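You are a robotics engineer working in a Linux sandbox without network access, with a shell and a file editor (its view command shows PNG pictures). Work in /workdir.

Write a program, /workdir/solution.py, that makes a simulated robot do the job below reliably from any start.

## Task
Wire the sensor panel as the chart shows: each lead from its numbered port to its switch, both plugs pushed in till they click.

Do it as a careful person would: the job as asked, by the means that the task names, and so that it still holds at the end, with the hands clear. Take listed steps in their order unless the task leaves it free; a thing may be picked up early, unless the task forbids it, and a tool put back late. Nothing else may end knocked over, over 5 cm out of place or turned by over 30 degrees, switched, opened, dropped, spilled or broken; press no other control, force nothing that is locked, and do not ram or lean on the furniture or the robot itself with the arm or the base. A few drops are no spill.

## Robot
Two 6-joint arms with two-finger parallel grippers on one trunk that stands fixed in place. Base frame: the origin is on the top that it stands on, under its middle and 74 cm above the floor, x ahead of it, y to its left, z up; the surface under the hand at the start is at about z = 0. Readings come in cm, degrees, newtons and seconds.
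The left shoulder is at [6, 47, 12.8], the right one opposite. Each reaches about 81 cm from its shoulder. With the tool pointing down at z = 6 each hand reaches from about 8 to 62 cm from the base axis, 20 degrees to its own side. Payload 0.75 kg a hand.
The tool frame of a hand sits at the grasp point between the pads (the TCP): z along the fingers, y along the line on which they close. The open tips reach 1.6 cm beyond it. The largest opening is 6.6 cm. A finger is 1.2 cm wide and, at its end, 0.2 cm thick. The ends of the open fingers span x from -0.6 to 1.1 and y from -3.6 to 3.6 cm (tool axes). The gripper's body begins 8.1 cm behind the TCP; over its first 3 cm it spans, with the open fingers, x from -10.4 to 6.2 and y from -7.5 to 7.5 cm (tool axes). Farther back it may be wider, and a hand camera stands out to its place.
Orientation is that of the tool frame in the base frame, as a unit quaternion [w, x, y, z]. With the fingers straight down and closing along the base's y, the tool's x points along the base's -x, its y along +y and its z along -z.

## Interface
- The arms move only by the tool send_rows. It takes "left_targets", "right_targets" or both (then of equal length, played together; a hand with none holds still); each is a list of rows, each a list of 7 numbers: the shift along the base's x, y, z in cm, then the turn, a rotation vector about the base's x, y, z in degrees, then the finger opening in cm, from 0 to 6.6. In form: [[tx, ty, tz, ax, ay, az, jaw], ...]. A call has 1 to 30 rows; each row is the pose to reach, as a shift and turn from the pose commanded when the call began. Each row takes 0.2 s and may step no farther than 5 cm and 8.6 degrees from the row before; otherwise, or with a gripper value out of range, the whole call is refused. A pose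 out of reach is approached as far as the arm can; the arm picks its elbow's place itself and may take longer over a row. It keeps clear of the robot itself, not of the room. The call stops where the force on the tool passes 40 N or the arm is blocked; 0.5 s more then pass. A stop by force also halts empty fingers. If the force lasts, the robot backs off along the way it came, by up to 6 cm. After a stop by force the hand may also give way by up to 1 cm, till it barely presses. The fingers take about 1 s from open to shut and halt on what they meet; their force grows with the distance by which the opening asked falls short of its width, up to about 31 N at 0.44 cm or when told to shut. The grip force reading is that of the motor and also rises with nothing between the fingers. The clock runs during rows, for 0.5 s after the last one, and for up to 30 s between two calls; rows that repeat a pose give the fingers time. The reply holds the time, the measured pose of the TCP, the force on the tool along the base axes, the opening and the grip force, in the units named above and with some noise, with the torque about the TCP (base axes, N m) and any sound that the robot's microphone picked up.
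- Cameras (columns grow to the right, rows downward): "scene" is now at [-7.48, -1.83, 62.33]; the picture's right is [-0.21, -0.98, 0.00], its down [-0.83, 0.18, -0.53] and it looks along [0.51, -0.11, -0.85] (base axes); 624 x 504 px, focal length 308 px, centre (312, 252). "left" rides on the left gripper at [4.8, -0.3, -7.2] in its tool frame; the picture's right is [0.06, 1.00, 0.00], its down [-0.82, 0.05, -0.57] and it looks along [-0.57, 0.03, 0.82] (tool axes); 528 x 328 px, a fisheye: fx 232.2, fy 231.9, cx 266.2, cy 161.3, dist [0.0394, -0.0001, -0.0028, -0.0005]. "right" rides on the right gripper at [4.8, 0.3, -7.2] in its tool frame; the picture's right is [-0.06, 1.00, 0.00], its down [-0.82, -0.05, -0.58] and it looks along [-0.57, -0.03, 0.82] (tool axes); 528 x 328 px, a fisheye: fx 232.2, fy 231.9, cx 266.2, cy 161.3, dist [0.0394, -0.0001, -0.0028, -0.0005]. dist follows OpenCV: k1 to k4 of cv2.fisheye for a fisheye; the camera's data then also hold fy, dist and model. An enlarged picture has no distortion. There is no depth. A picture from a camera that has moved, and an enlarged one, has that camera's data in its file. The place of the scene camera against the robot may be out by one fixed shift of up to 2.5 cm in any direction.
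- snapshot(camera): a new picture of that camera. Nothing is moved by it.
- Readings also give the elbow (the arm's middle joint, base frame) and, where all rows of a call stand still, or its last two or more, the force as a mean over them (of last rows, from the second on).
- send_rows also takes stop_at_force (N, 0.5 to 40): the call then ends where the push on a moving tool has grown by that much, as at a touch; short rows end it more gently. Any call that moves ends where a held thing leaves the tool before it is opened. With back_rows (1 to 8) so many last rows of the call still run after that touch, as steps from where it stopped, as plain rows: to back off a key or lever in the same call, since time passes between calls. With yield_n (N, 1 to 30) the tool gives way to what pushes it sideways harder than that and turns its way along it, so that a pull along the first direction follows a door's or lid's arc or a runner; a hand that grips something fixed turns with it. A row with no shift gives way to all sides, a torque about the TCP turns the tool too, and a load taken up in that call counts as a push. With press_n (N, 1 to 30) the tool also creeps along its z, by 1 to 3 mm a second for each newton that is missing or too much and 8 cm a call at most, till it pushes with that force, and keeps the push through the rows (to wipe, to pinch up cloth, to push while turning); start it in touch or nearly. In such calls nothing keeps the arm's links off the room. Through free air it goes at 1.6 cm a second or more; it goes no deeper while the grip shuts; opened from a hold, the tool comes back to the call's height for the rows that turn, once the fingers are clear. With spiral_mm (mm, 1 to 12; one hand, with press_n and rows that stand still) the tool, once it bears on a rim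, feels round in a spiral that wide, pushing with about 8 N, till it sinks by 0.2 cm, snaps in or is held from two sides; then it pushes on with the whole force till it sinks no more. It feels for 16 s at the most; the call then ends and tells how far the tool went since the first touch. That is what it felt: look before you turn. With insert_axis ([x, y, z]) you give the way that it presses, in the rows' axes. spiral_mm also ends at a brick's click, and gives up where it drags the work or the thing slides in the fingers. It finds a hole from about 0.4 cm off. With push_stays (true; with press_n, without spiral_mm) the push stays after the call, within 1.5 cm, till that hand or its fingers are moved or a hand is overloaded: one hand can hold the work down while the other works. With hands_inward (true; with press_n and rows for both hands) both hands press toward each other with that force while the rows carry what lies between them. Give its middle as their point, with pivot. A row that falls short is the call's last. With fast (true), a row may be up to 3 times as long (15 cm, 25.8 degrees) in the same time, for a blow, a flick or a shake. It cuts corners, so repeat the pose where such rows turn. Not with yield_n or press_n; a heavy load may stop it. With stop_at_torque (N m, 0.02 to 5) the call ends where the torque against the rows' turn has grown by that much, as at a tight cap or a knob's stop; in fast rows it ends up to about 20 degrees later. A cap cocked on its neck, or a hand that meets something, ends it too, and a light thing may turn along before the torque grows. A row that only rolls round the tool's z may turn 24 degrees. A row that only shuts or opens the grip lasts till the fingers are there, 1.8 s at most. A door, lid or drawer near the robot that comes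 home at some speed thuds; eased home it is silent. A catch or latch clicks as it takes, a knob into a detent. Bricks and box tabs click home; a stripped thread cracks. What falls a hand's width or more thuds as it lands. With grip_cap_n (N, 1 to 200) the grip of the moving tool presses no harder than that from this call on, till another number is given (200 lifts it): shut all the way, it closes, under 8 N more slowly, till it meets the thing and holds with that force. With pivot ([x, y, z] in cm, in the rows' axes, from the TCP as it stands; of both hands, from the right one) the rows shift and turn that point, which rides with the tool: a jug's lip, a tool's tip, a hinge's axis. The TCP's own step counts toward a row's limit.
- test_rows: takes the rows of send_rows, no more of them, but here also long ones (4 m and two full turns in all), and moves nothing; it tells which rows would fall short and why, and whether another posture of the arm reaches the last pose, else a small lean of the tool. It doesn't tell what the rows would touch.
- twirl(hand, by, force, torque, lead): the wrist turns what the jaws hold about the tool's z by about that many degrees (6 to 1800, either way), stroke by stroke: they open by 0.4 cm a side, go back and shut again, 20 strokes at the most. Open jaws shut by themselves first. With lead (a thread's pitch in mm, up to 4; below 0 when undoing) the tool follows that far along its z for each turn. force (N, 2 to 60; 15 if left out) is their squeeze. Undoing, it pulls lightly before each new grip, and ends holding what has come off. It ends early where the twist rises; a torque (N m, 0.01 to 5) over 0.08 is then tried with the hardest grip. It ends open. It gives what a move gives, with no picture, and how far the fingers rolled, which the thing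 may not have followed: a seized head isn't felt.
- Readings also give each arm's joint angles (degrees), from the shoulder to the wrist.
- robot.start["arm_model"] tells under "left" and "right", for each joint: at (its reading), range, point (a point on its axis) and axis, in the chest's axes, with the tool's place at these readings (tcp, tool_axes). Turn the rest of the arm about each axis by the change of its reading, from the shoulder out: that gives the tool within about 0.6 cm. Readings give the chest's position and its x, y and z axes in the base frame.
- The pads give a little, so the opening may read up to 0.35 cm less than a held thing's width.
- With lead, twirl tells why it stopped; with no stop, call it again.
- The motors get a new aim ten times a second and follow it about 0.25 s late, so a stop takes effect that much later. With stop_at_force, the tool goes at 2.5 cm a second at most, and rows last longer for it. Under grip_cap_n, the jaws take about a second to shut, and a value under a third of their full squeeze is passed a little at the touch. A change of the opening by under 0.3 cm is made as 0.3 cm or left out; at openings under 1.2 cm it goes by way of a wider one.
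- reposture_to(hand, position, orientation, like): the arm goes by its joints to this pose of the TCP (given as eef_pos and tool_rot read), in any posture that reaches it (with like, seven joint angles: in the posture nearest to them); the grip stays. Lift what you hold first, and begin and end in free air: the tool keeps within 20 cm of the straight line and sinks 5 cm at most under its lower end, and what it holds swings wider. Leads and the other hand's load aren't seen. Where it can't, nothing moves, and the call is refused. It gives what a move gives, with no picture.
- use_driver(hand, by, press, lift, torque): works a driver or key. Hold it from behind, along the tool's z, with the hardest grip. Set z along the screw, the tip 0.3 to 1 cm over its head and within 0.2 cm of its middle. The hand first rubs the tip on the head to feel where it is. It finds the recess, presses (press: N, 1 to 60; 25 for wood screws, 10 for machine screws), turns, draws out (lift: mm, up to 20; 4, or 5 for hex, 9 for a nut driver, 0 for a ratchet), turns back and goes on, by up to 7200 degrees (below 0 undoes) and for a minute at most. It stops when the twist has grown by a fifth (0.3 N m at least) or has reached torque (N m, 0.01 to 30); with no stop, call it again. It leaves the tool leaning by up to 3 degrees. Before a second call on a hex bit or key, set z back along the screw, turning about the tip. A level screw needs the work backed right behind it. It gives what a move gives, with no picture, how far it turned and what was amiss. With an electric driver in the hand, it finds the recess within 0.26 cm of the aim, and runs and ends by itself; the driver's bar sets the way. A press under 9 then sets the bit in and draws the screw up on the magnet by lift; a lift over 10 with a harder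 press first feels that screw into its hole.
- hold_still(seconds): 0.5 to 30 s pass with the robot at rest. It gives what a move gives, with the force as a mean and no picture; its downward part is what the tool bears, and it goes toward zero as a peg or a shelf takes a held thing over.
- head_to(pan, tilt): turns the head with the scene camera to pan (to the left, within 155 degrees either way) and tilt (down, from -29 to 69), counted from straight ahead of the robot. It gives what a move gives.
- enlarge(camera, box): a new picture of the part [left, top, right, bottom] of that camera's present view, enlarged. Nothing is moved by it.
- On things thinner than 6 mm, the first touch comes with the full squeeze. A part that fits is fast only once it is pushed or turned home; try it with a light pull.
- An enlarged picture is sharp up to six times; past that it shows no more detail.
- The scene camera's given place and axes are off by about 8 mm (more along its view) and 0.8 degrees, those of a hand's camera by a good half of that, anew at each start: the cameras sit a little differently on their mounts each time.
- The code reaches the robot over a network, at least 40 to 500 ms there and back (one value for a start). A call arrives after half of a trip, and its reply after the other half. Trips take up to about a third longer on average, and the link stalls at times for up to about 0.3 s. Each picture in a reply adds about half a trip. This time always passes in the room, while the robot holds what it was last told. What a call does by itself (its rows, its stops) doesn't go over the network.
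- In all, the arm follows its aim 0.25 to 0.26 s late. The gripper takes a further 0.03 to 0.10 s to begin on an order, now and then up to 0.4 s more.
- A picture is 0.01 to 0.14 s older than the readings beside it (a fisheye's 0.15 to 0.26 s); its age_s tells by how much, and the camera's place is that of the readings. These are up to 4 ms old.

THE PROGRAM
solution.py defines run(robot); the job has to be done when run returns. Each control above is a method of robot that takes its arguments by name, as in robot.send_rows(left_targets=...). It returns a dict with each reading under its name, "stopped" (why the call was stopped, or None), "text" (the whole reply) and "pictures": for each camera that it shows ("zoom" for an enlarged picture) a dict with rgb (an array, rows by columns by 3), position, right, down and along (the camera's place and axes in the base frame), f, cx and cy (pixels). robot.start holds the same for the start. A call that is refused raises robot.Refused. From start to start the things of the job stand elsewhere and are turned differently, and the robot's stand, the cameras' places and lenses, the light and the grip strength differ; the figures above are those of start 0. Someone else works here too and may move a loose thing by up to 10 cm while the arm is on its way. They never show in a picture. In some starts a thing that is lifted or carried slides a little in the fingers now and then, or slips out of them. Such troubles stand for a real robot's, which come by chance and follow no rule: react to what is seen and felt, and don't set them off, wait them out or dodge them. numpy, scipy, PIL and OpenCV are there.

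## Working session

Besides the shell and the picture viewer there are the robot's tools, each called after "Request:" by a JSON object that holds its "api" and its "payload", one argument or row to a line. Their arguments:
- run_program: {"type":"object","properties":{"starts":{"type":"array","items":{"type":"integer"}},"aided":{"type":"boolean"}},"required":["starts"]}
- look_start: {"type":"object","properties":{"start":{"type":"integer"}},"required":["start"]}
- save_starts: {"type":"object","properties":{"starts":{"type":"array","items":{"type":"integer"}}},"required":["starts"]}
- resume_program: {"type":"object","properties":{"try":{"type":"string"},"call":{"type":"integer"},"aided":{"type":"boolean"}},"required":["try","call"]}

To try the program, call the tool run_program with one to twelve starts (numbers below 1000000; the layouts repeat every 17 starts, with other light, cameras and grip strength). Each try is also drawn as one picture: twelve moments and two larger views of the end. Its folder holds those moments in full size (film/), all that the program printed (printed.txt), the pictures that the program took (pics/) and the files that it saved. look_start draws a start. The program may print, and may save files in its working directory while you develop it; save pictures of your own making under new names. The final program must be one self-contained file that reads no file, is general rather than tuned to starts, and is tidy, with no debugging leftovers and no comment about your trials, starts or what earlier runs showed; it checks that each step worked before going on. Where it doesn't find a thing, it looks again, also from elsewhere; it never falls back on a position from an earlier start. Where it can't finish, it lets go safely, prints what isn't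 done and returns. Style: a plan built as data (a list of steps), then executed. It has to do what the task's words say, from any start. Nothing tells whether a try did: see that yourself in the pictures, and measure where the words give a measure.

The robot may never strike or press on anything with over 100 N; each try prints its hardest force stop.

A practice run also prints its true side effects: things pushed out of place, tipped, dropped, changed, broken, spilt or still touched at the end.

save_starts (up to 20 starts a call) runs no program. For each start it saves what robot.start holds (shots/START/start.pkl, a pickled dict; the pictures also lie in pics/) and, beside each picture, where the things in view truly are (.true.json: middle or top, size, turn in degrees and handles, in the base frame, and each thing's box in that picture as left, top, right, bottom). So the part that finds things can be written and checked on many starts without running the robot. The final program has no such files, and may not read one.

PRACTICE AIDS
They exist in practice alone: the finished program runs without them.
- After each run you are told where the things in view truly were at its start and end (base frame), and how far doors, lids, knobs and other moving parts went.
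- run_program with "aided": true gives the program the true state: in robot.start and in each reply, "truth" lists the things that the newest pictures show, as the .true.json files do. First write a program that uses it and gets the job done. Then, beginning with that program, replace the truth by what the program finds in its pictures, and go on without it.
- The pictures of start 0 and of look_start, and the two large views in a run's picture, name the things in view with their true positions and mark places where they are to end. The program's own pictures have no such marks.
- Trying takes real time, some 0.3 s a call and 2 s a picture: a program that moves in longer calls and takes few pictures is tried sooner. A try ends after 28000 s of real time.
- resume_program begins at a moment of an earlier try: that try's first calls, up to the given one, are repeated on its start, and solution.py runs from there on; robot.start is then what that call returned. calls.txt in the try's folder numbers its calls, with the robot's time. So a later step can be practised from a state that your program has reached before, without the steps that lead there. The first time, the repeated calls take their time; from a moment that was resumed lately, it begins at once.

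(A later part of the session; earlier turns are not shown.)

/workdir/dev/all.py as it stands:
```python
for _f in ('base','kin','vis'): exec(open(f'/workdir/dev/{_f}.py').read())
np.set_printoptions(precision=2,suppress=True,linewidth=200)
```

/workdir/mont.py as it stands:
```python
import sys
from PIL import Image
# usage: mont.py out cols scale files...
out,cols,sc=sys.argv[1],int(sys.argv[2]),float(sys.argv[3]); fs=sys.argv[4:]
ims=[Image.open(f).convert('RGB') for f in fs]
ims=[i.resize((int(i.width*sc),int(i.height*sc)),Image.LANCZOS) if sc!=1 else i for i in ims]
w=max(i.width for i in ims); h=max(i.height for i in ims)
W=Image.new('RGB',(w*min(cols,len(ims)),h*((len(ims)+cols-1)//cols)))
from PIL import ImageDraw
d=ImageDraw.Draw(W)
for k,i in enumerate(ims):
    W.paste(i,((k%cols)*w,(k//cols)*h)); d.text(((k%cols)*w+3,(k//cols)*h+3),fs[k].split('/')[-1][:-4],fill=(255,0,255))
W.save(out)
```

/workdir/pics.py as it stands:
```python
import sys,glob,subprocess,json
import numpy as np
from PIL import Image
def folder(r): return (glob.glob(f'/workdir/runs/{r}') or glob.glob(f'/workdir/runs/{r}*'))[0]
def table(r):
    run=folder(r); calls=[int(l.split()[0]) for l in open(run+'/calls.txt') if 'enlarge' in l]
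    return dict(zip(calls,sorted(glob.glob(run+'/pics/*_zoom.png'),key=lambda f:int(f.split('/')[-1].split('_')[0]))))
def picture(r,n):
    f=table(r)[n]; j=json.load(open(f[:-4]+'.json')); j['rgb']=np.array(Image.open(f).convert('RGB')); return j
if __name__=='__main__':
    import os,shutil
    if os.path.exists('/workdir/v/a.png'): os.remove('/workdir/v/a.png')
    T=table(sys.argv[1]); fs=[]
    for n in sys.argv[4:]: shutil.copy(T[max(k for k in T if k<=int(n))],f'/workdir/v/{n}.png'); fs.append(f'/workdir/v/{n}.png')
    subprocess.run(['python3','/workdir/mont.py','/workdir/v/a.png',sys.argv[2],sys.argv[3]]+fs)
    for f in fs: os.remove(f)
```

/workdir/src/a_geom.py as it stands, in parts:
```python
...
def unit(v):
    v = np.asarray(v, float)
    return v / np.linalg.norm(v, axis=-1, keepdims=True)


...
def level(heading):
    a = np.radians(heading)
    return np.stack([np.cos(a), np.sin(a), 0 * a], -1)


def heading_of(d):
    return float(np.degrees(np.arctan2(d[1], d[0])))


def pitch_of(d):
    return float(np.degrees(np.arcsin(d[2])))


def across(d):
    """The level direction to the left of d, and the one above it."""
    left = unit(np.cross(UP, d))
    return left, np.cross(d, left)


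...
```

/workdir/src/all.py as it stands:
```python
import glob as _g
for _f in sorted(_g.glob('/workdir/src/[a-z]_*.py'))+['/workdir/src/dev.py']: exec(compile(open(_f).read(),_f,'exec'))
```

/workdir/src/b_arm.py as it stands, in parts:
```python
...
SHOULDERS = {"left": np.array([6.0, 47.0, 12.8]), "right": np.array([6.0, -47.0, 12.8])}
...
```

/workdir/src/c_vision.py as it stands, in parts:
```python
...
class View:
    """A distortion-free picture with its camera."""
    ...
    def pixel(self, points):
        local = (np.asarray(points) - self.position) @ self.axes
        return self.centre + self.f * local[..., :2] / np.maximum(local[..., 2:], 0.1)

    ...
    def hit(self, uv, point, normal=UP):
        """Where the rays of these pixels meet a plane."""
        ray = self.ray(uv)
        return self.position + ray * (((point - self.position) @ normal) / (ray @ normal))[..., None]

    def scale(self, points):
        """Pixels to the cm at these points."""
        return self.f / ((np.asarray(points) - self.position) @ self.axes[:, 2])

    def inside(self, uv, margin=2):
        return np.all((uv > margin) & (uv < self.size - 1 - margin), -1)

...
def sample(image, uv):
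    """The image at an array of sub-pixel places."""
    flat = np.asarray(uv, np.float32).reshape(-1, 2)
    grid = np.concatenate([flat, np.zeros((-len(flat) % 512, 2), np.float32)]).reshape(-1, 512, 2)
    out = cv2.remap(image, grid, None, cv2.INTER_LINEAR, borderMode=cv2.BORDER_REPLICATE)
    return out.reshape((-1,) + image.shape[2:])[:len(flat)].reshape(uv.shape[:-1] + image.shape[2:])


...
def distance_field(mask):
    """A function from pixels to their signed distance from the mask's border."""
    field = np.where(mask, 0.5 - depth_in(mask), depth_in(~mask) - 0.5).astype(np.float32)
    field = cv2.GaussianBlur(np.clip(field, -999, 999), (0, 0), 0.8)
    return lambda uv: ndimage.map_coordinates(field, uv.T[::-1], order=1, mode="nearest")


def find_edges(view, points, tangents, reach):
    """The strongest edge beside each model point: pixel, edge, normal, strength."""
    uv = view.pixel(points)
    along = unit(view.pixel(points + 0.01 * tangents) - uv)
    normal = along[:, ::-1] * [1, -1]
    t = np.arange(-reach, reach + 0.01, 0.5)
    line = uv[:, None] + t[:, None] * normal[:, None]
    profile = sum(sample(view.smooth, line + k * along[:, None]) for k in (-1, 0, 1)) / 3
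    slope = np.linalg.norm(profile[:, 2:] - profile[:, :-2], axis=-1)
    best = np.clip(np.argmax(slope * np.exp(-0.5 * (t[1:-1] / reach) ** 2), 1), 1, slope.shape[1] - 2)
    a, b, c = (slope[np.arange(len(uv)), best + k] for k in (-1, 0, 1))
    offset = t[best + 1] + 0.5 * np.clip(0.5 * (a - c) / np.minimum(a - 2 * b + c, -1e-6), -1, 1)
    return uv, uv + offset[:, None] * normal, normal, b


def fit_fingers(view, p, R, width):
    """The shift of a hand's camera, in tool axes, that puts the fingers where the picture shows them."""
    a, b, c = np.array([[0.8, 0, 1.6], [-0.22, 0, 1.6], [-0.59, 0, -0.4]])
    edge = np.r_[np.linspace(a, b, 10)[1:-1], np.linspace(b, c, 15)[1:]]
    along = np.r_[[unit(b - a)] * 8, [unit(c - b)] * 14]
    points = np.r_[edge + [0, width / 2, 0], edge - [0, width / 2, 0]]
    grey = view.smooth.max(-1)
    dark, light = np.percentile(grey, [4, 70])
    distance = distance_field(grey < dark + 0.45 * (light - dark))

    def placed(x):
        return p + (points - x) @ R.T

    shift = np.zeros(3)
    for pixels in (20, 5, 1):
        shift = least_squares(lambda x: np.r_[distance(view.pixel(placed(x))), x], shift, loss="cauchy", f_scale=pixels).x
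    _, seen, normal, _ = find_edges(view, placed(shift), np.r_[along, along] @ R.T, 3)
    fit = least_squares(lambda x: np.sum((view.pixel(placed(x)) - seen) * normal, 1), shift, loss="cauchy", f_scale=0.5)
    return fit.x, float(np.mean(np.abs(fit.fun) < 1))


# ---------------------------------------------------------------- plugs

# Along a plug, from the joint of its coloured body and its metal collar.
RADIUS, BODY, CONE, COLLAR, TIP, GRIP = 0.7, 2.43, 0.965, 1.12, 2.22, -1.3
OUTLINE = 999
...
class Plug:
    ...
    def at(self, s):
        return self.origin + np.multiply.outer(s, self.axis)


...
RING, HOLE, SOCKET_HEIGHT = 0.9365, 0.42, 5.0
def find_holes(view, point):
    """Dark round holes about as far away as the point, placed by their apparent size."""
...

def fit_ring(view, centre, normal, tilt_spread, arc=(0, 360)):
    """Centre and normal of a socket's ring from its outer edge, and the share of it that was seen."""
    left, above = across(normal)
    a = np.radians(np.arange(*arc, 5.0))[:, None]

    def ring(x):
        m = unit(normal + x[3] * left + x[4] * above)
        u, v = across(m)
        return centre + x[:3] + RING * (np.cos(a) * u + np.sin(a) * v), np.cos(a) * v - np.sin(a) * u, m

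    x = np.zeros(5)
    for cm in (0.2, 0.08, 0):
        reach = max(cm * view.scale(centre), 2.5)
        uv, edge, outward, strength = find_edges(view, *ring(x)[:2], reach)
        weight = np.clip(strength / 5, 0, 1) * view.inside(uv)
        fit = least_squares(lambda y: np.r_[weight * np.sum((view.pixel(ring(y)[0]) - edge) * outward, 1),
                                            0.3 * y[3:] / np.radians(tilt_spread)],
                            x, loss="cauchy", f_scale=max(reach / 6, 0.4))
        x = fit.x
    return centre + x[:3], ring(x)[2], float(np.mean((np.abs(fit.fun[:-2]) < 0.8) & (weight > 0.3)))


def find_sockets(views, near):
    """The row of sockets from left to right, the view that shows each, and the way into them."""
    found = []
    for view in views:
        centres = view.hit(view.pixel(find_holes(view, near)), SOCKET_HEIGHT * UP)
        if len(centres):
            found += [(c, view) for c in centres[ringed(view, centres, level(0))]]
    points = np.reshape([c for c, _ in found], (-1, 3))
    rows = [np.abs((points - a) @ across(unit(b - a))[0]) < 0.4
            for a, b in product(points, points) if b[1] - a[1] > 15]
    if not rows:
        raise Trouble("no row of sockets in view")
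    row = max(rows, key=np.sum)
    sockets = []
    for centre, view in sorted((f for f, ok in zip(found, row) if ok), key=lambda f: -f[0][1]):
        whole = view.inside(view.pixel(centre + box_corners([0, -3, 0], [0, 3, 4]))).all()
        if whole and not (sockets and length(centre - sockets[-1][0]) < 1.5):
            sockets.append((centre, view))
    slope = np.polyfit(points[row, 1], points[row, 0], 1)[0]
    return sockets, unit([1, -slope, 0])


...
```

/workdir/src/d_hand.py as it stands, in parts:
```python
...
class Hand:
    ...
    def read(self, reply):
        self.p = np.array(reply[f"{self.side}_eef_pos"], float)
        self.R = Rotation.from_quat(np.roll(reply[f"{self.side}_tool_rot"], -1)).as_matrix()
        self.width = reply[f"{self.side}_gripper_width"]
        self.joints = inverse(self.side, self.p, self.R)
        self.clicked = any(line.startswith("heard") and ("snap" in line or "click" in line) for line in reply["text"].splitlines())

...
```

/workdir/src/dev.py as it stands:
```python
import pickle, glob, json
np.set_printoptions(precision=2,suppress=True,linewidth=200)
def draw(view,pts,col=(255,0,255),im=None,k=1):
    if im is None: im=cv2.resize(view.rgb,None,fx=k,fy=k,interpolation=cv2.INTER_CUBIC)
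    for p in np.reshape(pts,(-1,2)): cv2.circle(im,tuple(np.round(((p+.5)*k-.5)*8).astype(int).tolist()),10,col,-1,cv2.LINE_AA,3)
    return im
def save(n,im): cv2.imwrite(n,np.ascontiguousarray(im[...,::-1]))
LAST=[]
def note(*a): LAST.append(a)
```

View /workdir/start0/pics/000_scene.png

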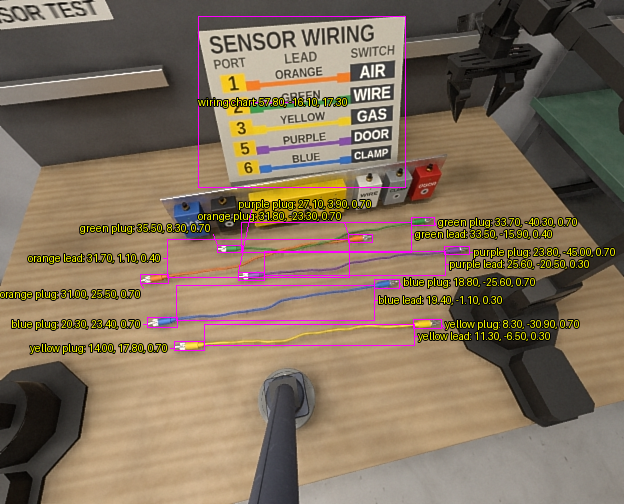

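View /workdir/runs/017_start0/film.png

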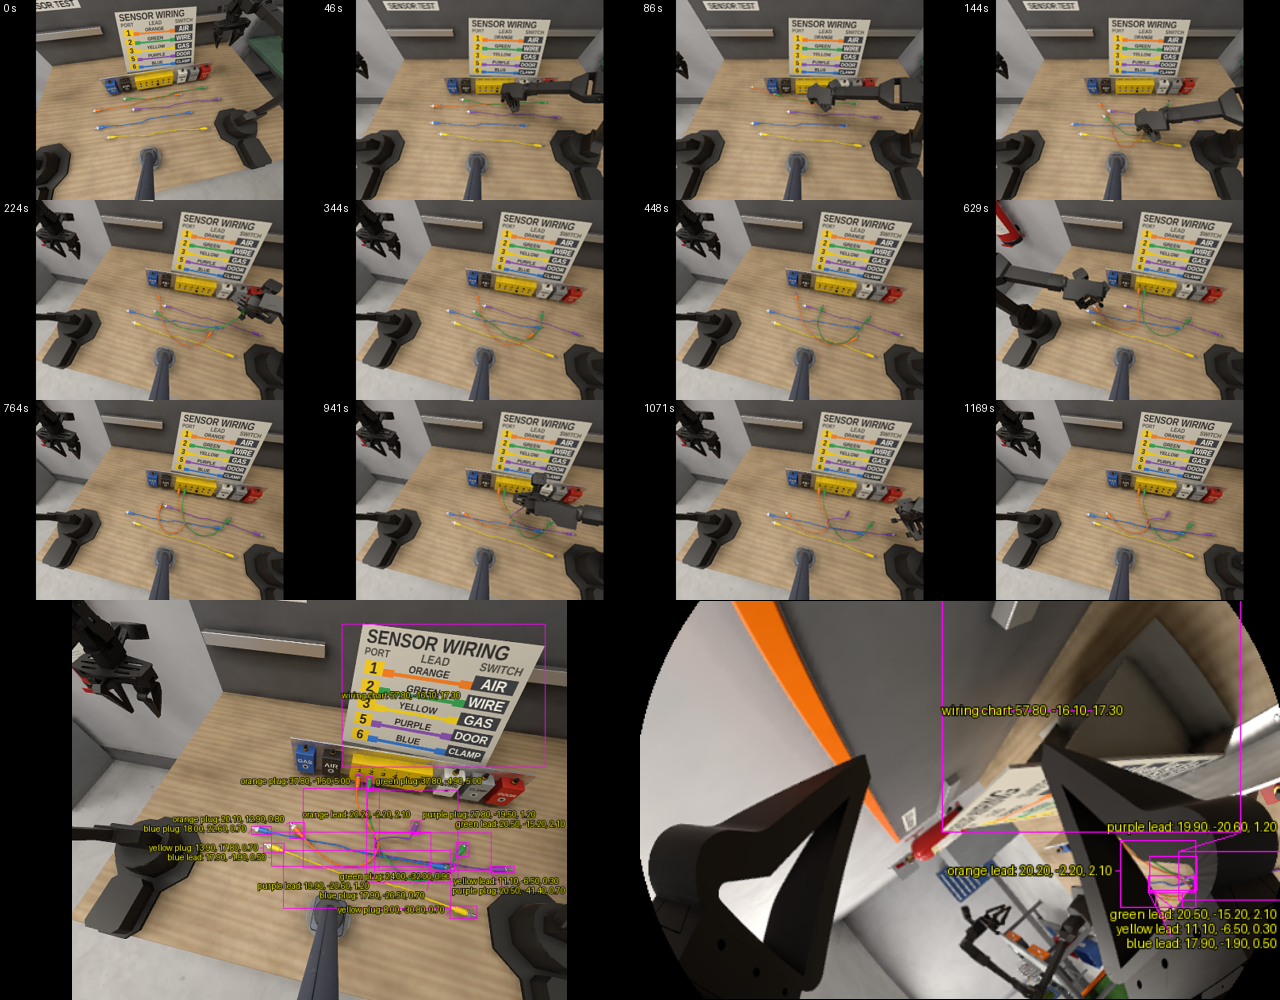

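```bash
cd /workdir && cat dev/t_plan.py; cat dev/t_self.py; cat dev/x2.py; grep -n "push" -B12 -A3 runs/017_start0/log.txt | cut -c1-200 | head -70
```

```text
exec(open('/workdir/src/all.py').read())
import time,types
Ls=pickle.load(open('data/layouts.pkl','rb')); H=[types.SimpleNamespace(side=s) for s in SHOULDERS]
for i in range(17):
    P=Panel(Ls[i]['P'],Ls[i]['n']); t0=time.time()
    s=f'{i} ins '+' '.join('/'.join(f'{h.side[0]}{best_entry(P,h,k)[1]}' for h in H if best_entry(P,h,k)[0]<np.inf) or 'NONE' for k in range(10))+' | '
    for c,ends in Ls[i]['plugs'].items():
        for o,d in ends:
            pl=Plug(o,d); g=min(filter(None,[best_grasp(P,h,pl) for h in H]),key=lambda g:g.cost,default=None)
            if g is None: s+=f' {c[0]}{P.gap(pl.at(GRIP)):.1f}:X'
            elif g.cost>1.5: s+=f' {c[0]}{P.gap(pl.at(GRIP)):.1f}:{g.hand.side[0]}{g.skew},{g.lean},{g.roll}={g.cost:.0f}'
    print(s)
print(time.time()-t0)
exec(open('/workdir/src/all.py').read())
import re,collections
D=pickle.load(open('runs/019_start0/self.pkl','rb'))
print(collections.Counter(re.sub(r'[\d.]+','N',re.sub(r'rows? [\d, to]+','row ',d[5]))[:130] for d in D).most_common(8))
for name,c in (('base',np.array([6,-47])),('mast',np.array([0,0]))):
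    S=[d for d in D if length(d[0][:2]-c)<26]; bad=np.array(['short' in d[5] for d in S]); res=[]
    for top in (8,12,15,17,19,22,26,70):
      for dx in (-2,0,2):
        dist=np.array([(lambda P:np.linalg.norm(P[P[:,2]<top,:2]-c-[dx,0],axis=1).min(initial=40))(gripper_points(d[0],d[1],3)) for d in S])
        e=[(int(((dist<r)!=bad).sum()),r,int(((dist>=r)&bad).sum())) for r in np.arange(0,20,.5)]; res.append((*min(e),top,dx,np.sort(dist[bad])[-6:].round(1),np.sort(dist[~bad])[:5].round(1)))
    print(name,len(S),bad.sum())
    for r in sorted(res,key=lambda r:r[0])[:4]: print(r)
print('---')
J=[d for d in D if 'at its end' in d[5]]
for d in J[:9]: print(inverse('right',d[0],d[1]).round(0),d[4],d[5][29:135])
print(np.sort([inverse('right',d[0],d[1])[5] for d in J]).round(0)[::4])
print(np.sort([inverse('right',d[0],d[1])[5] for d in D if 'every' in d[5]]).round(0)[[0,1,2,3,4,-5,-4,-3,-2,-1]])
D=[d for d in D if 'at its end' not in d[5]]
for name,c in (('base',np.array([6,-47])),('mast',np.array([0,0]))):
    S=[d for d in D if length(d[0][:2]-c)<26]; bad=np.array(['short' in d[5] for d in S]); res=[]
    for top in (8,12,15,17,19,22,26,70):
      for dx in (-2,0,2):
        dist=np.array([(lambda P:np.maximum(np.linalg.norm(P[:,:2]-c-[dx,0],axis=1),(P[:,2]>top)*40).min())(gripper_points(d[0],d[1],3)) for d in S])
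        e=[(int(((dist<r)!=bad).sum()),r,int(((dist>=r)&bad).sum())) for r in np.arange(0,20,.5)]; res.append((*min(e),top,dx,np.sort(dist[bad])[-8:].round(1),np.sort(dist[~bad])[:5].round(1)))
    print(name,len(S),bad.sum())
    for r in sorted(res,key=lambda r:r[0])[:3]: print(r)
def run(robot):
    import pickle
    job=Job(robot); job.park(); H=job.hands[1]; rng=np.random.default_rng(0); out=[]
    o,T=forward(H.side,H.aim)
    while len(out)<500:
        m=np.array([rng.uniform(2,32),rng.uniform(-56,14),.7]); h=rng.uniform(-180,180)
        if min(length(m[:2]),length(m[:2]-[6,-47]))>25: continue
        way=(0,rng.choice([15,28,42]),rng.choice([0,0,-15,15]))
        p,R=Grasp(H,*way).pose(Plug(m,level(h))); p=p+rng.choice([0,0,0,6,12])*UP; q=inverse('right',p,R); top=np.r_[p[:2],20]
        if leeway(q)<0 or leeway(inverse('right',top,R))<-3: continue
        path=route('right',H.aim,inverse('right',top,R),lambda p,R:True); path=path[::-1][::len(path)//14+1][::-1]
        poses=[forward('right',x) for x in path]+[(p,R)]
        r=robot.test_rows(right_targets=[np.r_[a-o,turn_vector(b@T.T),3].tolist() for a,b in poses])
        out.append((p,R,h,way,len(poses),r['text']))
    pickle.dump(out,open('self.pkl','wb'))
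193-[279]    held [-0.39 -0.04  1.66] [-0.88  0.    0.47] 0.68 w 1.29
194-[279] insert green 3 right 0
195-[282]   locate right 3 1 1 [(np.float64(0.6), -1.0, 0.3, 0.3), (np.float64(5.2), -1.0, -3.1, 0.3)]
196-[283]    place [ 0.06  0.17 -0.03] [ 0.    0.32 -0.03] sag [ 0.65 -0.72  0.44 -1.61 -0.17  1.34]
197-[284]    held [-0.38 -0.02  1.71] [-0.88  0.    0.47] 0.73 w 1.29
198-[284]    ring [38.32 -4.5   4.86] -0.2 -2.0 1.0 miss 3.37 [-0.01 -0.25 -0.13]
199-[285]    place [-0.08  0.24 -0.01] [ 0.56  0.   -0.05] sag [ 0.59 -0.76  0.48 -1.66  0.03  1.17]
200-[286]    held [-0.36 -0.01  1.72] [-0.88  0.    0.47] 0.74 w 1.29
201-[286]    ring [38.46 -4.48  4.98] 0.1 -1.8 0.86 miss 1.22 [ 0.01 -0.24  0.15]
202-[287]    place [-0.04 -0.03  0.02] [-0.08 -0.19 -0.08] sag [ 0.54 -0.73  0.42 -1.52 -0.    1.02]
203-[288]    held [-0.33 -0.    1.72] [-0.88  0.    0.47] 0.71 w 1.29
204-[288]    ring [38.49 -4.48  4.98] 0.1 -1.8 0.86 miss 0.55 [-0.    0.03  0.  ]
205:[290]    push 2 [0.14 0.   0.01] [-0.29 -0.19  0.34] False
206:[291]    push 4 [ 0.34 -0.01  0.03] [-0.43 -0.19  0.42] False
207:[292]    push 6 [ 0.57 -0.02  0.01] [-0.29 -0.3   0.34] False
208:[293]    push 8 [ 0.67 -0.01  0.03] [-0.29 -0.3   0.34] False
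209:[294]    push 10 [0.75 0.03 0.02] [-0.52 -0.41  0.28] False
210-[295]    ** ['heard: snap']
211:[295]    push 12 [ 1.18 -0.03  0.04] [-0.29 -0.77  0.34] True
212-[299] == plug_in orange 2 0
213-[302] survey {'o': [(32, 11, 20, 0.97), (13, -22, -49, 1.0)], 'y': [(13, 18, 82, 0.99), (7, -29, -98, 1.0)], 'g': [(25, -29, -38, 0.98)], 'b': [(19, 23, 87, 1.0), (20, -24, -85, 0.91)], 'p': [(27,
214-[302] pick orange right 0 28 0 0.0 gap 24.9
--
236-[333]    held [-0.4  -0.09  1.49] [-0.88  0.    0.47] 0.74 w 1.26
237-[333] insert orange 2 left 0
238-[336]   locate left 2 1 1 [(np.float64(0.1), 0.1, -0.3, 0.1), (np.float64(20.6), 0.1, 6.4, 0.1)]
239-[337]    place [ 0.2  -0.02  0.12] [-0.14 -0.14 -0.19] sag [ 0.14 -0.94 -0.2  -0.94 -0.61  0.36]
240-[338]    held [-0.33 -0.03  1.7 ] [-0.88  0.    0.47] 0.83 w 1.26
241-[338]    ring [39.4  -1.01  4.84] 0.3 -3.2 1.0 miss 2.63 [ 0.01 -0.07  0.19]
242-[339]    place [-0.13  0.04  0.05] [-0.23  0.13  0.26] sag [ 0.17 -0.81 -0.38 -0.87 -0.55  0.54]
243-[340]    held [-0.33 -0.03  1.71] [-0.88 -0.    0.47] 0.83 w 1.26
244-[340]    ring [39.41 -1.07  4.94] 0.4 -3.0 0.86 miss 1.14 [ 0.   -0.11  0.06]
245-[341]    place [-0.08 -0.05  0.01] [ 0.08 -0.03 -0.29] sag [ 0.22 -0.81 -0.38 -0.88 -0.54  0.44]
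246-[342]    held [-0.34 -0.05  1.7 ] [-0.88  0.    0.47] 0.84 w 1.26
247-[342]    ring [39.42 -1.12  4.96] 0.4 -3.0 1.0 miss 0.54 [-0.    0.04 -0.  ]
248:[344]    push 2 [ 0.07 -0.05  0.05] [ 0.23 -0.03  0.09] False
249:[345]    push 4 [ 0.26 -0.04  0.03] [ 0.01 -0.28  0.04] False
250:[346]    push 6 [ 0.48 -0.01  0.  ] [ 0.38 -0.61 -0.58] False
251:[347]    push 8 [ 0.58 -0.   -0.01] [ 0.36 -0.75 -0.47] False
252:[348]    push 10 [ 0.66 -0.05 -0.01] [ 0.5  -0.75 -0.56] False
253-[349]    ** ['heard: snap']
254:[349]    push 12 [1.09 0.01 0.1 ] [ 0.57 -0.86 -0.89] True
255-[353] == plug_in orange 1 0
256-[356] survey {'o': [(29, 36, 69, 0.97)], 'y': [(13, 18, 83, 0.99), (7, -29, -98, 1.0)], 'g': [(25, -29, -37, 0.98)], 'b': [(19, 23, 88, 0.99), (20, -24, -85, 0.91)], 'p': [(20, -43, -98, 0.99)]}
257-[356] pick orange left 0 28 0 0.0 gap 9.8
```

```bash
cd /workdir && cat > dev/t_lay.py <<'EOF'
exec(open('/workdir/src/all.py').read())
Ls=pickle.load(open('data/layouts.pkl','rb'))
print(Ls[0].keys())
COL=dict(orange=(255,130,0),yellow=(220,200,0),green=(0,160,0),blue=(0,80,255),purple=(160,0,200))
tiles=[]
for i in range(17):
    im=np.full((200,400,3),255,np.uint8)
    f=lambda p:(int(200-p[1]*3.3),int(190-p[0]*3.3))
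    for s in SHOULDERS.values(): cv2.circle(im,f(s),int(10*3.3),(150,150,150),1)
    cv2.circle(im,f((0,0)),int(5*3.3),(150,150,150),1)
    for p in Ls[i]['P']: cv2.circle(im,f(p),3,(0,0,0),-1)
    for c,e in Ls[i]['plugs'].items():
        pl=[Plug(o,d) for o,d in e]
        cv2.line(im,f(pl[0].at(-3)),f(pl[1].at(-3)),COL[c],1,cv2.LINE_AA)
        for p in pl: cv2.line(im,f(p.at(-2.4)),f(p.at(2.2)),COL[c],4,cv2.LINE_AA)
    cv2.putText(im,str(i),(5,15),0,0.5,(0,0,0)); cv2.rectangle(im,(0,0),(399,199),(0,0,0))
    tiles.append(im)
tiles+= [tiles[0]*0]*1
save('v/a.png',np.vstack([np.hstack(tiles[k:k+3]) for k in range(0,18,3)]))
EOF
python3 dev/t_lay.py; python3 dev/t_plan.py
```

```text
dict_keys(['P', 'n', 'plugs'])
0 ins l0 l0/r16 l0/r0 l0/r0 l-8/r0 r0 r0 r0 r0 r0 |  o7.4:r20,28,8=2 y30.6:r20,22,-8=3 g4.0:l-20,35,-15=6 g5.6:r20,28,15=4
1 ins l0 l0 l0 l0/r24 l0/r16 l0/r0 l-8/r0 r0 r0 r0 |  o4.1:l-32,35,-15=10 o1.5:X g4.5:l-20,28,-15=5 g6.3:l10,28,15=3 p6.4:l-20,28,-15=4 p0.6:X
2 ins l0/r24 l0/r8 l0/r0 l-8/r0 l-16/r0 r0 r0 r0 r0 r0 |  y28.5:r20,28,-8=3 g6.6:r-10,28,-15=3 g4.6:r20,35,15=6
3 ins l0 l0 l0/r24 l0/r16 l0/r0 l0/r0 l-8/r0 r0 r0 r0 |  o1.9:l45,35,0=12 g1.6:X p2.2:r20,42,8=10
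4 ins l0 l0 l0/r24 l0/r16 l0/r8 l-8/r0 l-16/r0 r0 r0 r0 |  o4.4:l-32,35,-15=7 o3.4:r32,35,15=10 g1.2:X g7.4:r10,28,8=2
5 ins l0 l0 l0 l0/r24 l0/r16 l0/r0 l-8/r0 l-24/r0 r0 r0 |  g5.4:r20,28,15=5 p4.2:l-20,28,-15=4
6 ins l0 l0 l0 l0 l0/r24 l0/r8 l0/r0 l-8/r0 r0 r0 |  o6.6:l-20,28,-8=2 g5.8:l-20,28,-15=4 g3.7:r32,35,15=8
7 ins l0 l0/r16 l0/r0 l0/r0 l-8/r0 l-24/r0 r0 r0 r0 r0 |  g5.2:l-20,28,-15=5 g3.9:r32,35,15=7 p2.0:X p3.0:r32,35,15=11
8 ins l0/r24 l0/r8 l0/r0 l0/r0 l-8/r0 r0 r0 r0 r0 r0 |  g3.4:l-32,35,-15=8 g7.3:r20,28,8=2 p5.0:l-20,28,-15=4 p4.5:r32,35,15=8
9 ins l0 l0 l0/r16 l0/r0 l0/r0 l0/r0 l-8/r0 r0 r0 r0 |  y24.1:l-10,22,8=2 g6.7:l10,35,8=2 p3.1:r32,35,15=9
10 ins l0 l0 l0/r24 l0/r16 l0/r8 l-8/r0 l-16/r0 r0 r0 r0 |  g0.9:X g5.7:r20,28,15=5
11 ins l0 l0/r24 l0/r8 l0/r0 l-8/r0 l-24/r0 r0 r0 r0 r0 |  g6.7:l-20,35,-8=3 g7.5:r10,28,8=2 p5.0:r20,28,15=4
12 ins l0 l0 l0/r24 l0/r16 l0/r8 l-8/r0 l-16/r0 r0 r0 r0 |  o5.0:l-20,28,-8=3 o2.4:X g1.6:X g6.2:r20,28,15=4
13 ins l0 l0 l0/r16 l0/r8 l0/r0 l-16/r0 l-24/r0 r0 r0 r0 |  o4.3:l-10,22,-8=2 o4.3:l32,35,15=7 g6.3:l-20,35,-8=3 g1.6:X
14 ins l0 l0 l0/r8 l0/r0 l0/r0 l-8/r0 l-16/r0 r0 r0 r0 |  g6.7:r-10,28,-15=3 g2.5:r32,35,15=13 p4.6:l-32,28,-15=7 p5.5:r20,28,15=5
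15 ins l0 l0 l0/r16 l0/r8 l0/r0 l-16/r0 l-24/r0 r0 r0 r0 |  o6.9:r10,28,8=2 g-1.5:X g2.5:X b3.2:l-20,35,-15=5 p3.4:l-32,35,-15=8 p7.5:r10,28,8=2
16 ins l0 l0 l0 l0/r24 l0/r16 l0/r0 l-8/r0 r0 r0 r0 |  o3.6:l-32,35,-15=9 o4.5:l32,28,15=7 g7.4:r10,28,8=2
0.39339661598205566
```

View /workdir/v/a.png

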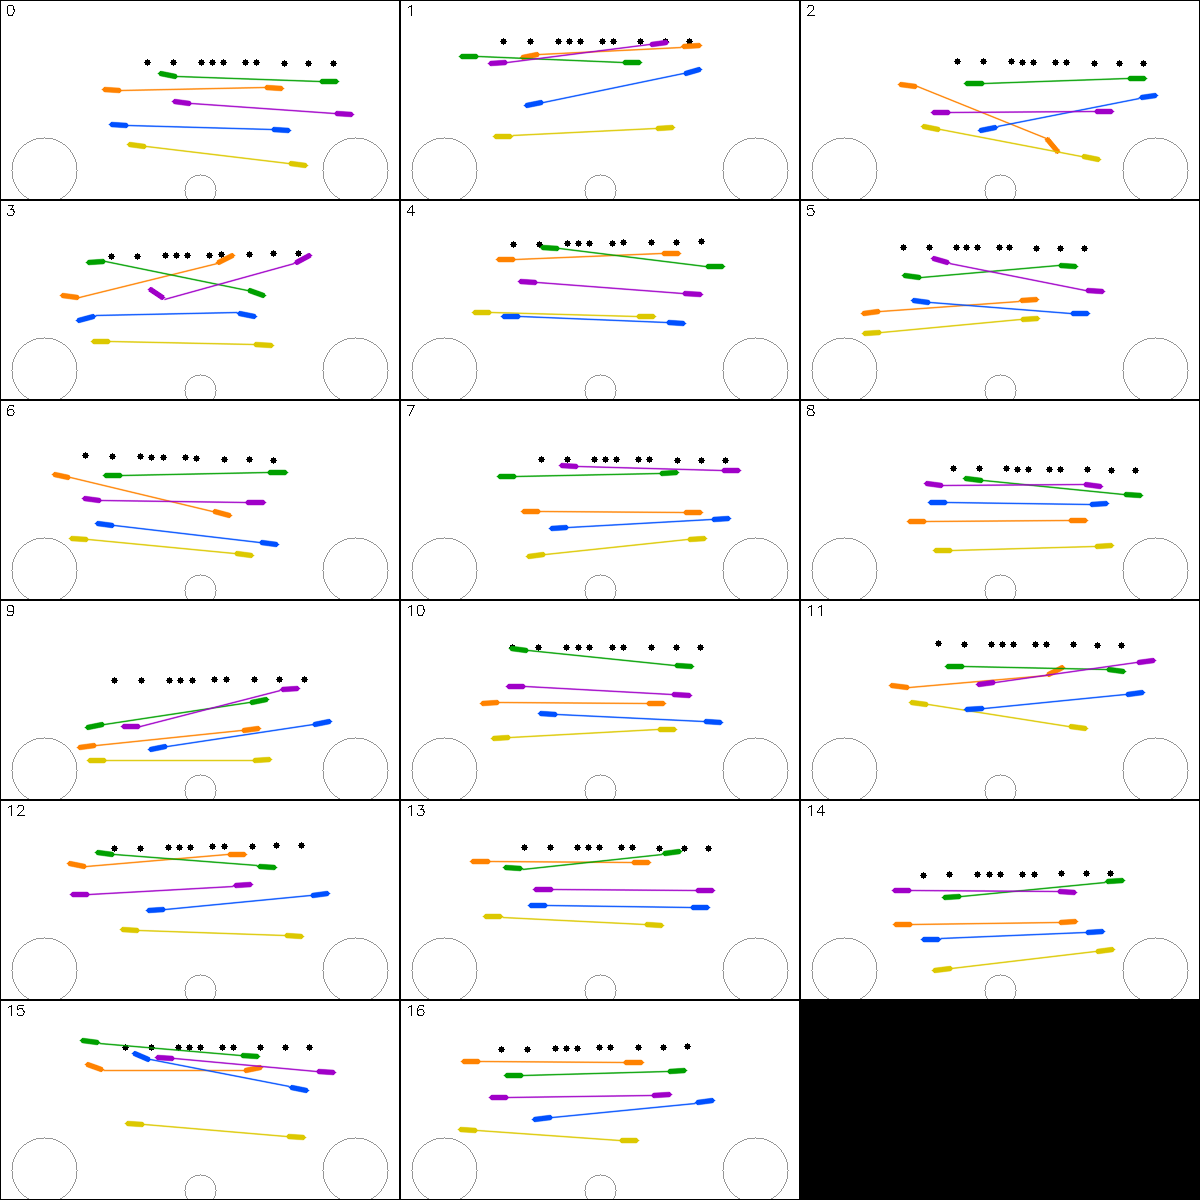

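```bash
cd /workdir && python3 pics.py 017 4 0.6 12 17 104 106 108 284 286 288 338 340 342 131; python3 -c "
import pics
for n in (12,106,284,288): p=pics.picture('017',n); print(p['rgb'].shape,p['f'])
"; python3 - <<'EOF'
import json,glob
for s in (0,15):
    f=glob.glob(f'/workdir/shots/{s}/pics/*scene*.true.json')
    if f:
        for t in json.load(open(f[0])) if isinstance(json.load(open(f[0])),list) else json.load(open(f[0])).get('things',[]):
            if 'plug' not in str(t) and 'lead' not in str(t): print(t)
EOF
```

```text
(528, 528, 3) 369.8
(528, 528, 3) 815.3
(528, 528, 3) 768.8
(528, 528, 3) 834.6
{'name': 'wiring chart', 'centre': [57.8, -16.1, 17.3], 'size': [42.0, 19.3, 34.5], 'yaw': -93.0, 'tilt': 0, 'foot_top_z': [0.0, 34.5], 'box': [198, 16, 405, 187]}
{'name': 'wiring chart', 'centre': [67.0, -1.1, 17.3], 'size': [42.0, 19.3, 34.5], 'yaw': -82.0, 'tilt': 0, 'foot_top_z': [0.0, 34.5], 'box': [173, 9, 357, 171]}
```

View /workdir/v/a.png

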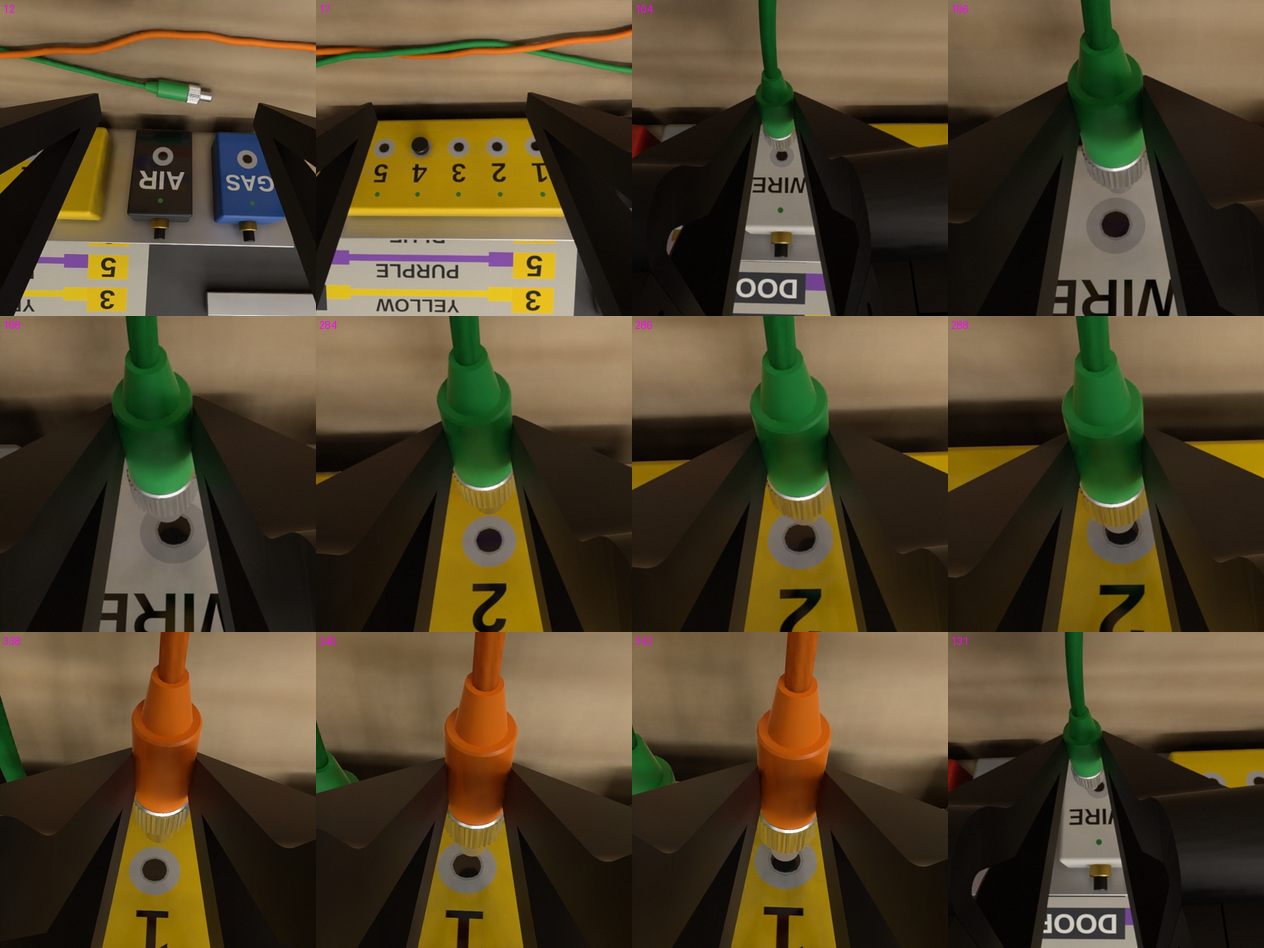

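```bash
cd /workdir && cp -r src src_v1 && python3 - <<'EOF'
import re
s=open('src/c_vision.py').read()
a=s.index('def find_edges('); b=s.index('# ---------------------------------------------------------------- plugs')
s=s[:a]+'''def find_edges(view, points, tangents, reach):
    """For each model point: its pixel, the normal there, and the offset and strength of the strongest edge along it."""
    uv = view.pixel(points)
    along = unit(view.pixel(points + 0.01 * tangents) - uv)
    normal = along[:, ::-1] * [1, -1]
    t = np.arange(-reach, reach + 0.01, 0.5)
    line = uv[:, None] + t[:, None] * normal[:, None]
    profile = sum(sample(view.smooth, line + k * along[:, None]) for k in (-1, 0, 1)) / 3
    slope = np.linalg.norm(profile[:, 2:] - profile[:, :-2], axis=-1)
    best = np.clip(np.argmax(slope * np.exp(-0.5 * (t[1:-1] / reach) ** 2), 1), 1, slope.shape[1] - 2)
    a, b, c = (slope[np.arange(len(uv)), best + k] for k in (-1, 0, 1))
    return uv, normal, t[best + 1] + 0.5 * np.clip(0.5 * (a - c) / np.minimum(a - 2 * b + c, -1e-6), -1, 1), b


def fit_edges(view, model, x, reaches, contrast, spread=np.inf):
    """Change x till the points of model(x) lie on edges of the picture; gives x and how well they do, from 0 to 1."""
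    prior = np.ones(len(x)) / np.square(spread)
    for reach in reaches:
        uv, normal, miss, strength = find_edges(view, *model(x), reach)
        weight = np.clip(strength / contrast, 0, 1) * view.inside(uv)
        J = np.stack([np.sum((view.pixel(model(x + k)[0]) - uv) * normal, 1) / 1e-4 for k in 1e-4 * np.eye(len(x))], 1)
        step = np.zeros(len(x))
        for _ in range(5):
            w = weight / (1 + ((miss - J @ step) / max(reach / 6, 0.5)) ** 2)
            step = np.linalg.solve(J.T @ (w[:, None] * J) + np.diag(prior + 1), J.T @ (w * miss) - prior * x)
        x, miss = x + step, miss - J @ step
    return x, float(np.mean(weight / (1 + (miss / 0.6) ** 2)))


def fit_fingers(view, p, R, width):
    """The shift of a hand's camera, in tool axes, that puts the fingers where the picture shows them."""
    a, b, c = np.array([[0.8, 0, 1.6], [-0.22, 0, 1.6], [-0.59, 0, -0.4]])
    edge = np.r_[np.linspace(a, b, 10)[1:-1], np.linspace(b, c, 15)[1:]]
    along = np.r_[[unit(b - a)] * 8, [unit(c - b)] * 14]
    points = np.r_[edge + [0, width / 2, 0], edge - [0, width / 2, 0]]
    grey = view.smooth.max(-1)
    dark, light = np.percentile(grey, [4, 70])
    distance = distance_field(grey < dark + 0.45 * (light - dark))

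    def model(x):
        return p + (points - x) @ R.T, np.r_[along, along] @ R.T

    shift = np.zeros(3)
    for pixels in (20, 5, 1):
        shift = least_squares(lambda x: np.r_[distance(view.pixel(model(x)[0])), x], shift, loss="cauchy", f_scale=pixels).x
    return fit_edges(view, model, shift, (3, 2), 8)


'''+s[b:]
a=s.index('def fit_ring('); b=s.index('def find_sockets(')
s=s[:a]+'''def fit_ring(view, centre, normal, tilt_spread, arc=(0, 360)):
    """Centre and normal of a socket from the edges of its ring and its hole, and how well they fit."""
    left, above = across(normal)
    outer, inner = np.arange(*arc, 5.0), np.arange(*arc, 10.0)
    a = np.radians(np.r_[outer, inner])[:, None]
    radius = np.repeat([RING, HOLE], [len(outer), len(inner)])[:, None]

    def facing(x):
        return unit(normal + x[3] * left + x[4] * above)

    def model(x):
        u, v = across(facing(x))
        return centre + x[:3] + radius * (np.cos(a) * u + np.sin(a) * v), np.cos(a) * v - np.sin(a) * u

    reaches = [max(cm * view.scale(centre), 2.5) for cm in (0.2, 0.12, 0.06, 0)]
    x, score = fit_edges(view, model, np.zeros(5), reaches, 4, [1, 1, 1, *np.radians([tilt_spread] * 2)])
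    return centre + x[:3], facing(x), score


'''+s[b:]
open('src/c_vision.py','w').write(s)
EOF
cat > dev/t_r.py <<'EOF'
exec(open('/workdir/src/all.py').read())
import pics
for n,g in ((106,[38.49,-26.63,4.98]),(284,[38.32,-4.5,4.86]),(338,[39.4,-1.01,4.84])):
    v=View(pics.picture('017',n)); g=np.array(g); H=find_holes(v,g); H=v.hit(v.pixel(H),g,level(0)); c=H[np.argmin(np.linalg.norm(H-g,axis=1))]
    for h in (0.39,0.40,0.41,0.42,0.43,0.44):
        HOLE=h; r=fit_ring(v,c,level(0),4); print(n,h,r[0],round(heading_of(r[1]),1),round(pitch_of(r[1]),1),round(r[2],2))
EOF
PYTHONPATH=. python3 dev/t_r.py
```

```text
Traceback (most recent call last):
  File "/workdir/dev/t_r.py", line 1, in <module>
    exec(open('/workdir/src/all.py').read())
    ~~~~^^^^^^^^^^^^^^^^^^^^^^^^^^^^^^^^^^^^
  File "<string>", line 2, in <module>
  File "/workdir/src/a_geom.py", line 10, in <module>
    import cv2
ModuleNotFoundError: No module named 'cv2'
```

```bash
cd /workdir && echo $PYTHONPATH; echo "import sys; sys.path.insert(0,'/workdir')" | cat - src/all.py > /tmp/all.py && mv /tmp/all.py src/all.py && python3 dev/t_r.py
```

```text
106 0.39 [ 38.85 -26.98   4.65] -0.5 -0.9 0.69
106 0.4 [ 38.85 -26.98   4.65] -0.5 -1.0 0.7
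106 0.41 [ 38.85 -26.98   4.65] -0.5 -0.9 0.74
106 0.42 [ 38.84 -26.98   4.66] -0.5 -0.7 0.78
106 0.43 [ 38.84 -26.98   4.65] -0.5 -0.6 0.82
106 0.44 [ 38.85 -26.98   4.65] -0.4 -0.7 0.84
284 0.39 [38.68 -4.85  4.54] -0.1 -2.0 0.69
284 0.4 [38.68 -4.85  4.55] -0.2 -1.9 0.72
284 0.41 [38.67 -4.85  4.55] -0.2 -1.8 0.75
284 0.42 [38.67 -4.85  4.55] -0.2 -1.6 0.79
284 0.43 [38.67 -4.85  4.55] -0.3 -1.5 0.84
284 0.44 [38.68 -4.85  4.54] -0.1 -1.7 0.86
338 0.39 [38.78 -1.2   4.43] 0.3 -3.2 0.69
338 0.4 [38.78 -1.2   4.43] 0.3 -3.2 0.72
338 0.41 [38.78 -1.2   4.43] 0.3 -3.1 0.75
338 0.42 [38.76 -1.2   4.43] 0.3 -2.8 0.78
338 0.43 [38.77 -1.2   4.43] 0.3 -2.8 0.82
338 0.44 [38.78 -1.2   4.42] 0.3 -3.0 0.85
```

```bash
cd /workdir && sed -i 's/for h in (.*):/for h in (0.435,0.445,0.455,0.465):/' dev/t_r.py && cat >> dev/t_r.py <<'EOF']
EOF]
sed -i '$d' dev/t_r.py 2>/dev/null; cat > dev/t_r.py <<'EOF'
exec(open('/workdir/src/all.py').read())
import pics
for n,g in ((106,[38.49,-26.63,4.98]),(284,[38.32,-4.5,4.86]),(338,[39.4,-1.01,4.84])):
    v=View(pics.picture('017',n)); g=np.array(g); H=find_holes(v,g); print('holes',H); H=v.hit(v.pixel(H),g,level(0)); c=H[np.argmin(np.linalg.norm(H-g,axis=1))]
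    for h in (0.435,0.445,0.455,0.465):
        HOLE=h; r=fit_ring(v,c,level(0),4); print(n,h,r[0],round(heading_of(r[1]),1),round(pitch_of(r[1]),1),round(r[2],2))
    HOLE=0.42
EOF
python3 dev/t_r.py
```

```text
holes [[ 38.88 -26.98   4.63]]
106 0.435 [ 38.84 -26.98   4.65] -0.4 -0.6 0.83
106 0.445 [ 38.86 -26.98   4.65] -0.5 -0.8 0.84
106 0.455 [ 38.87 -26.98   4.65] -0.6 -0.9 0.81
106 0.465 [ 38.87 -26.98   4.64] -0.5 -0.9 0.74
holes [[38.88 -4.86  4.45]]
284 0.435 [38.68 -4.85  4.54] -0.1 -1.7 0.84
284 0.445 [38.69 -4.85  4.54] -0.1 -1.8 0.85
284 0.455 [38.71 -4.85  4.53] -0.1 -1.9 0.79
284 0.465 [38.71 -4.85  4.54] -0.2 -1.9 0.73
holes [[39.31 -1.2   4.18]]
338 0.435 [38.77 -1.2   4.43] 0.3 -2.8 0.83
338 0.445 [38.78 -1.2   4.43] 0.2 -2.9 0.86
338 0.455 [38.79 -1.2   4.42] 0.3 -3.1 0.83
338 0.465 [38.8  -1.2   4.42] 0.3 -3.1 0.76
```

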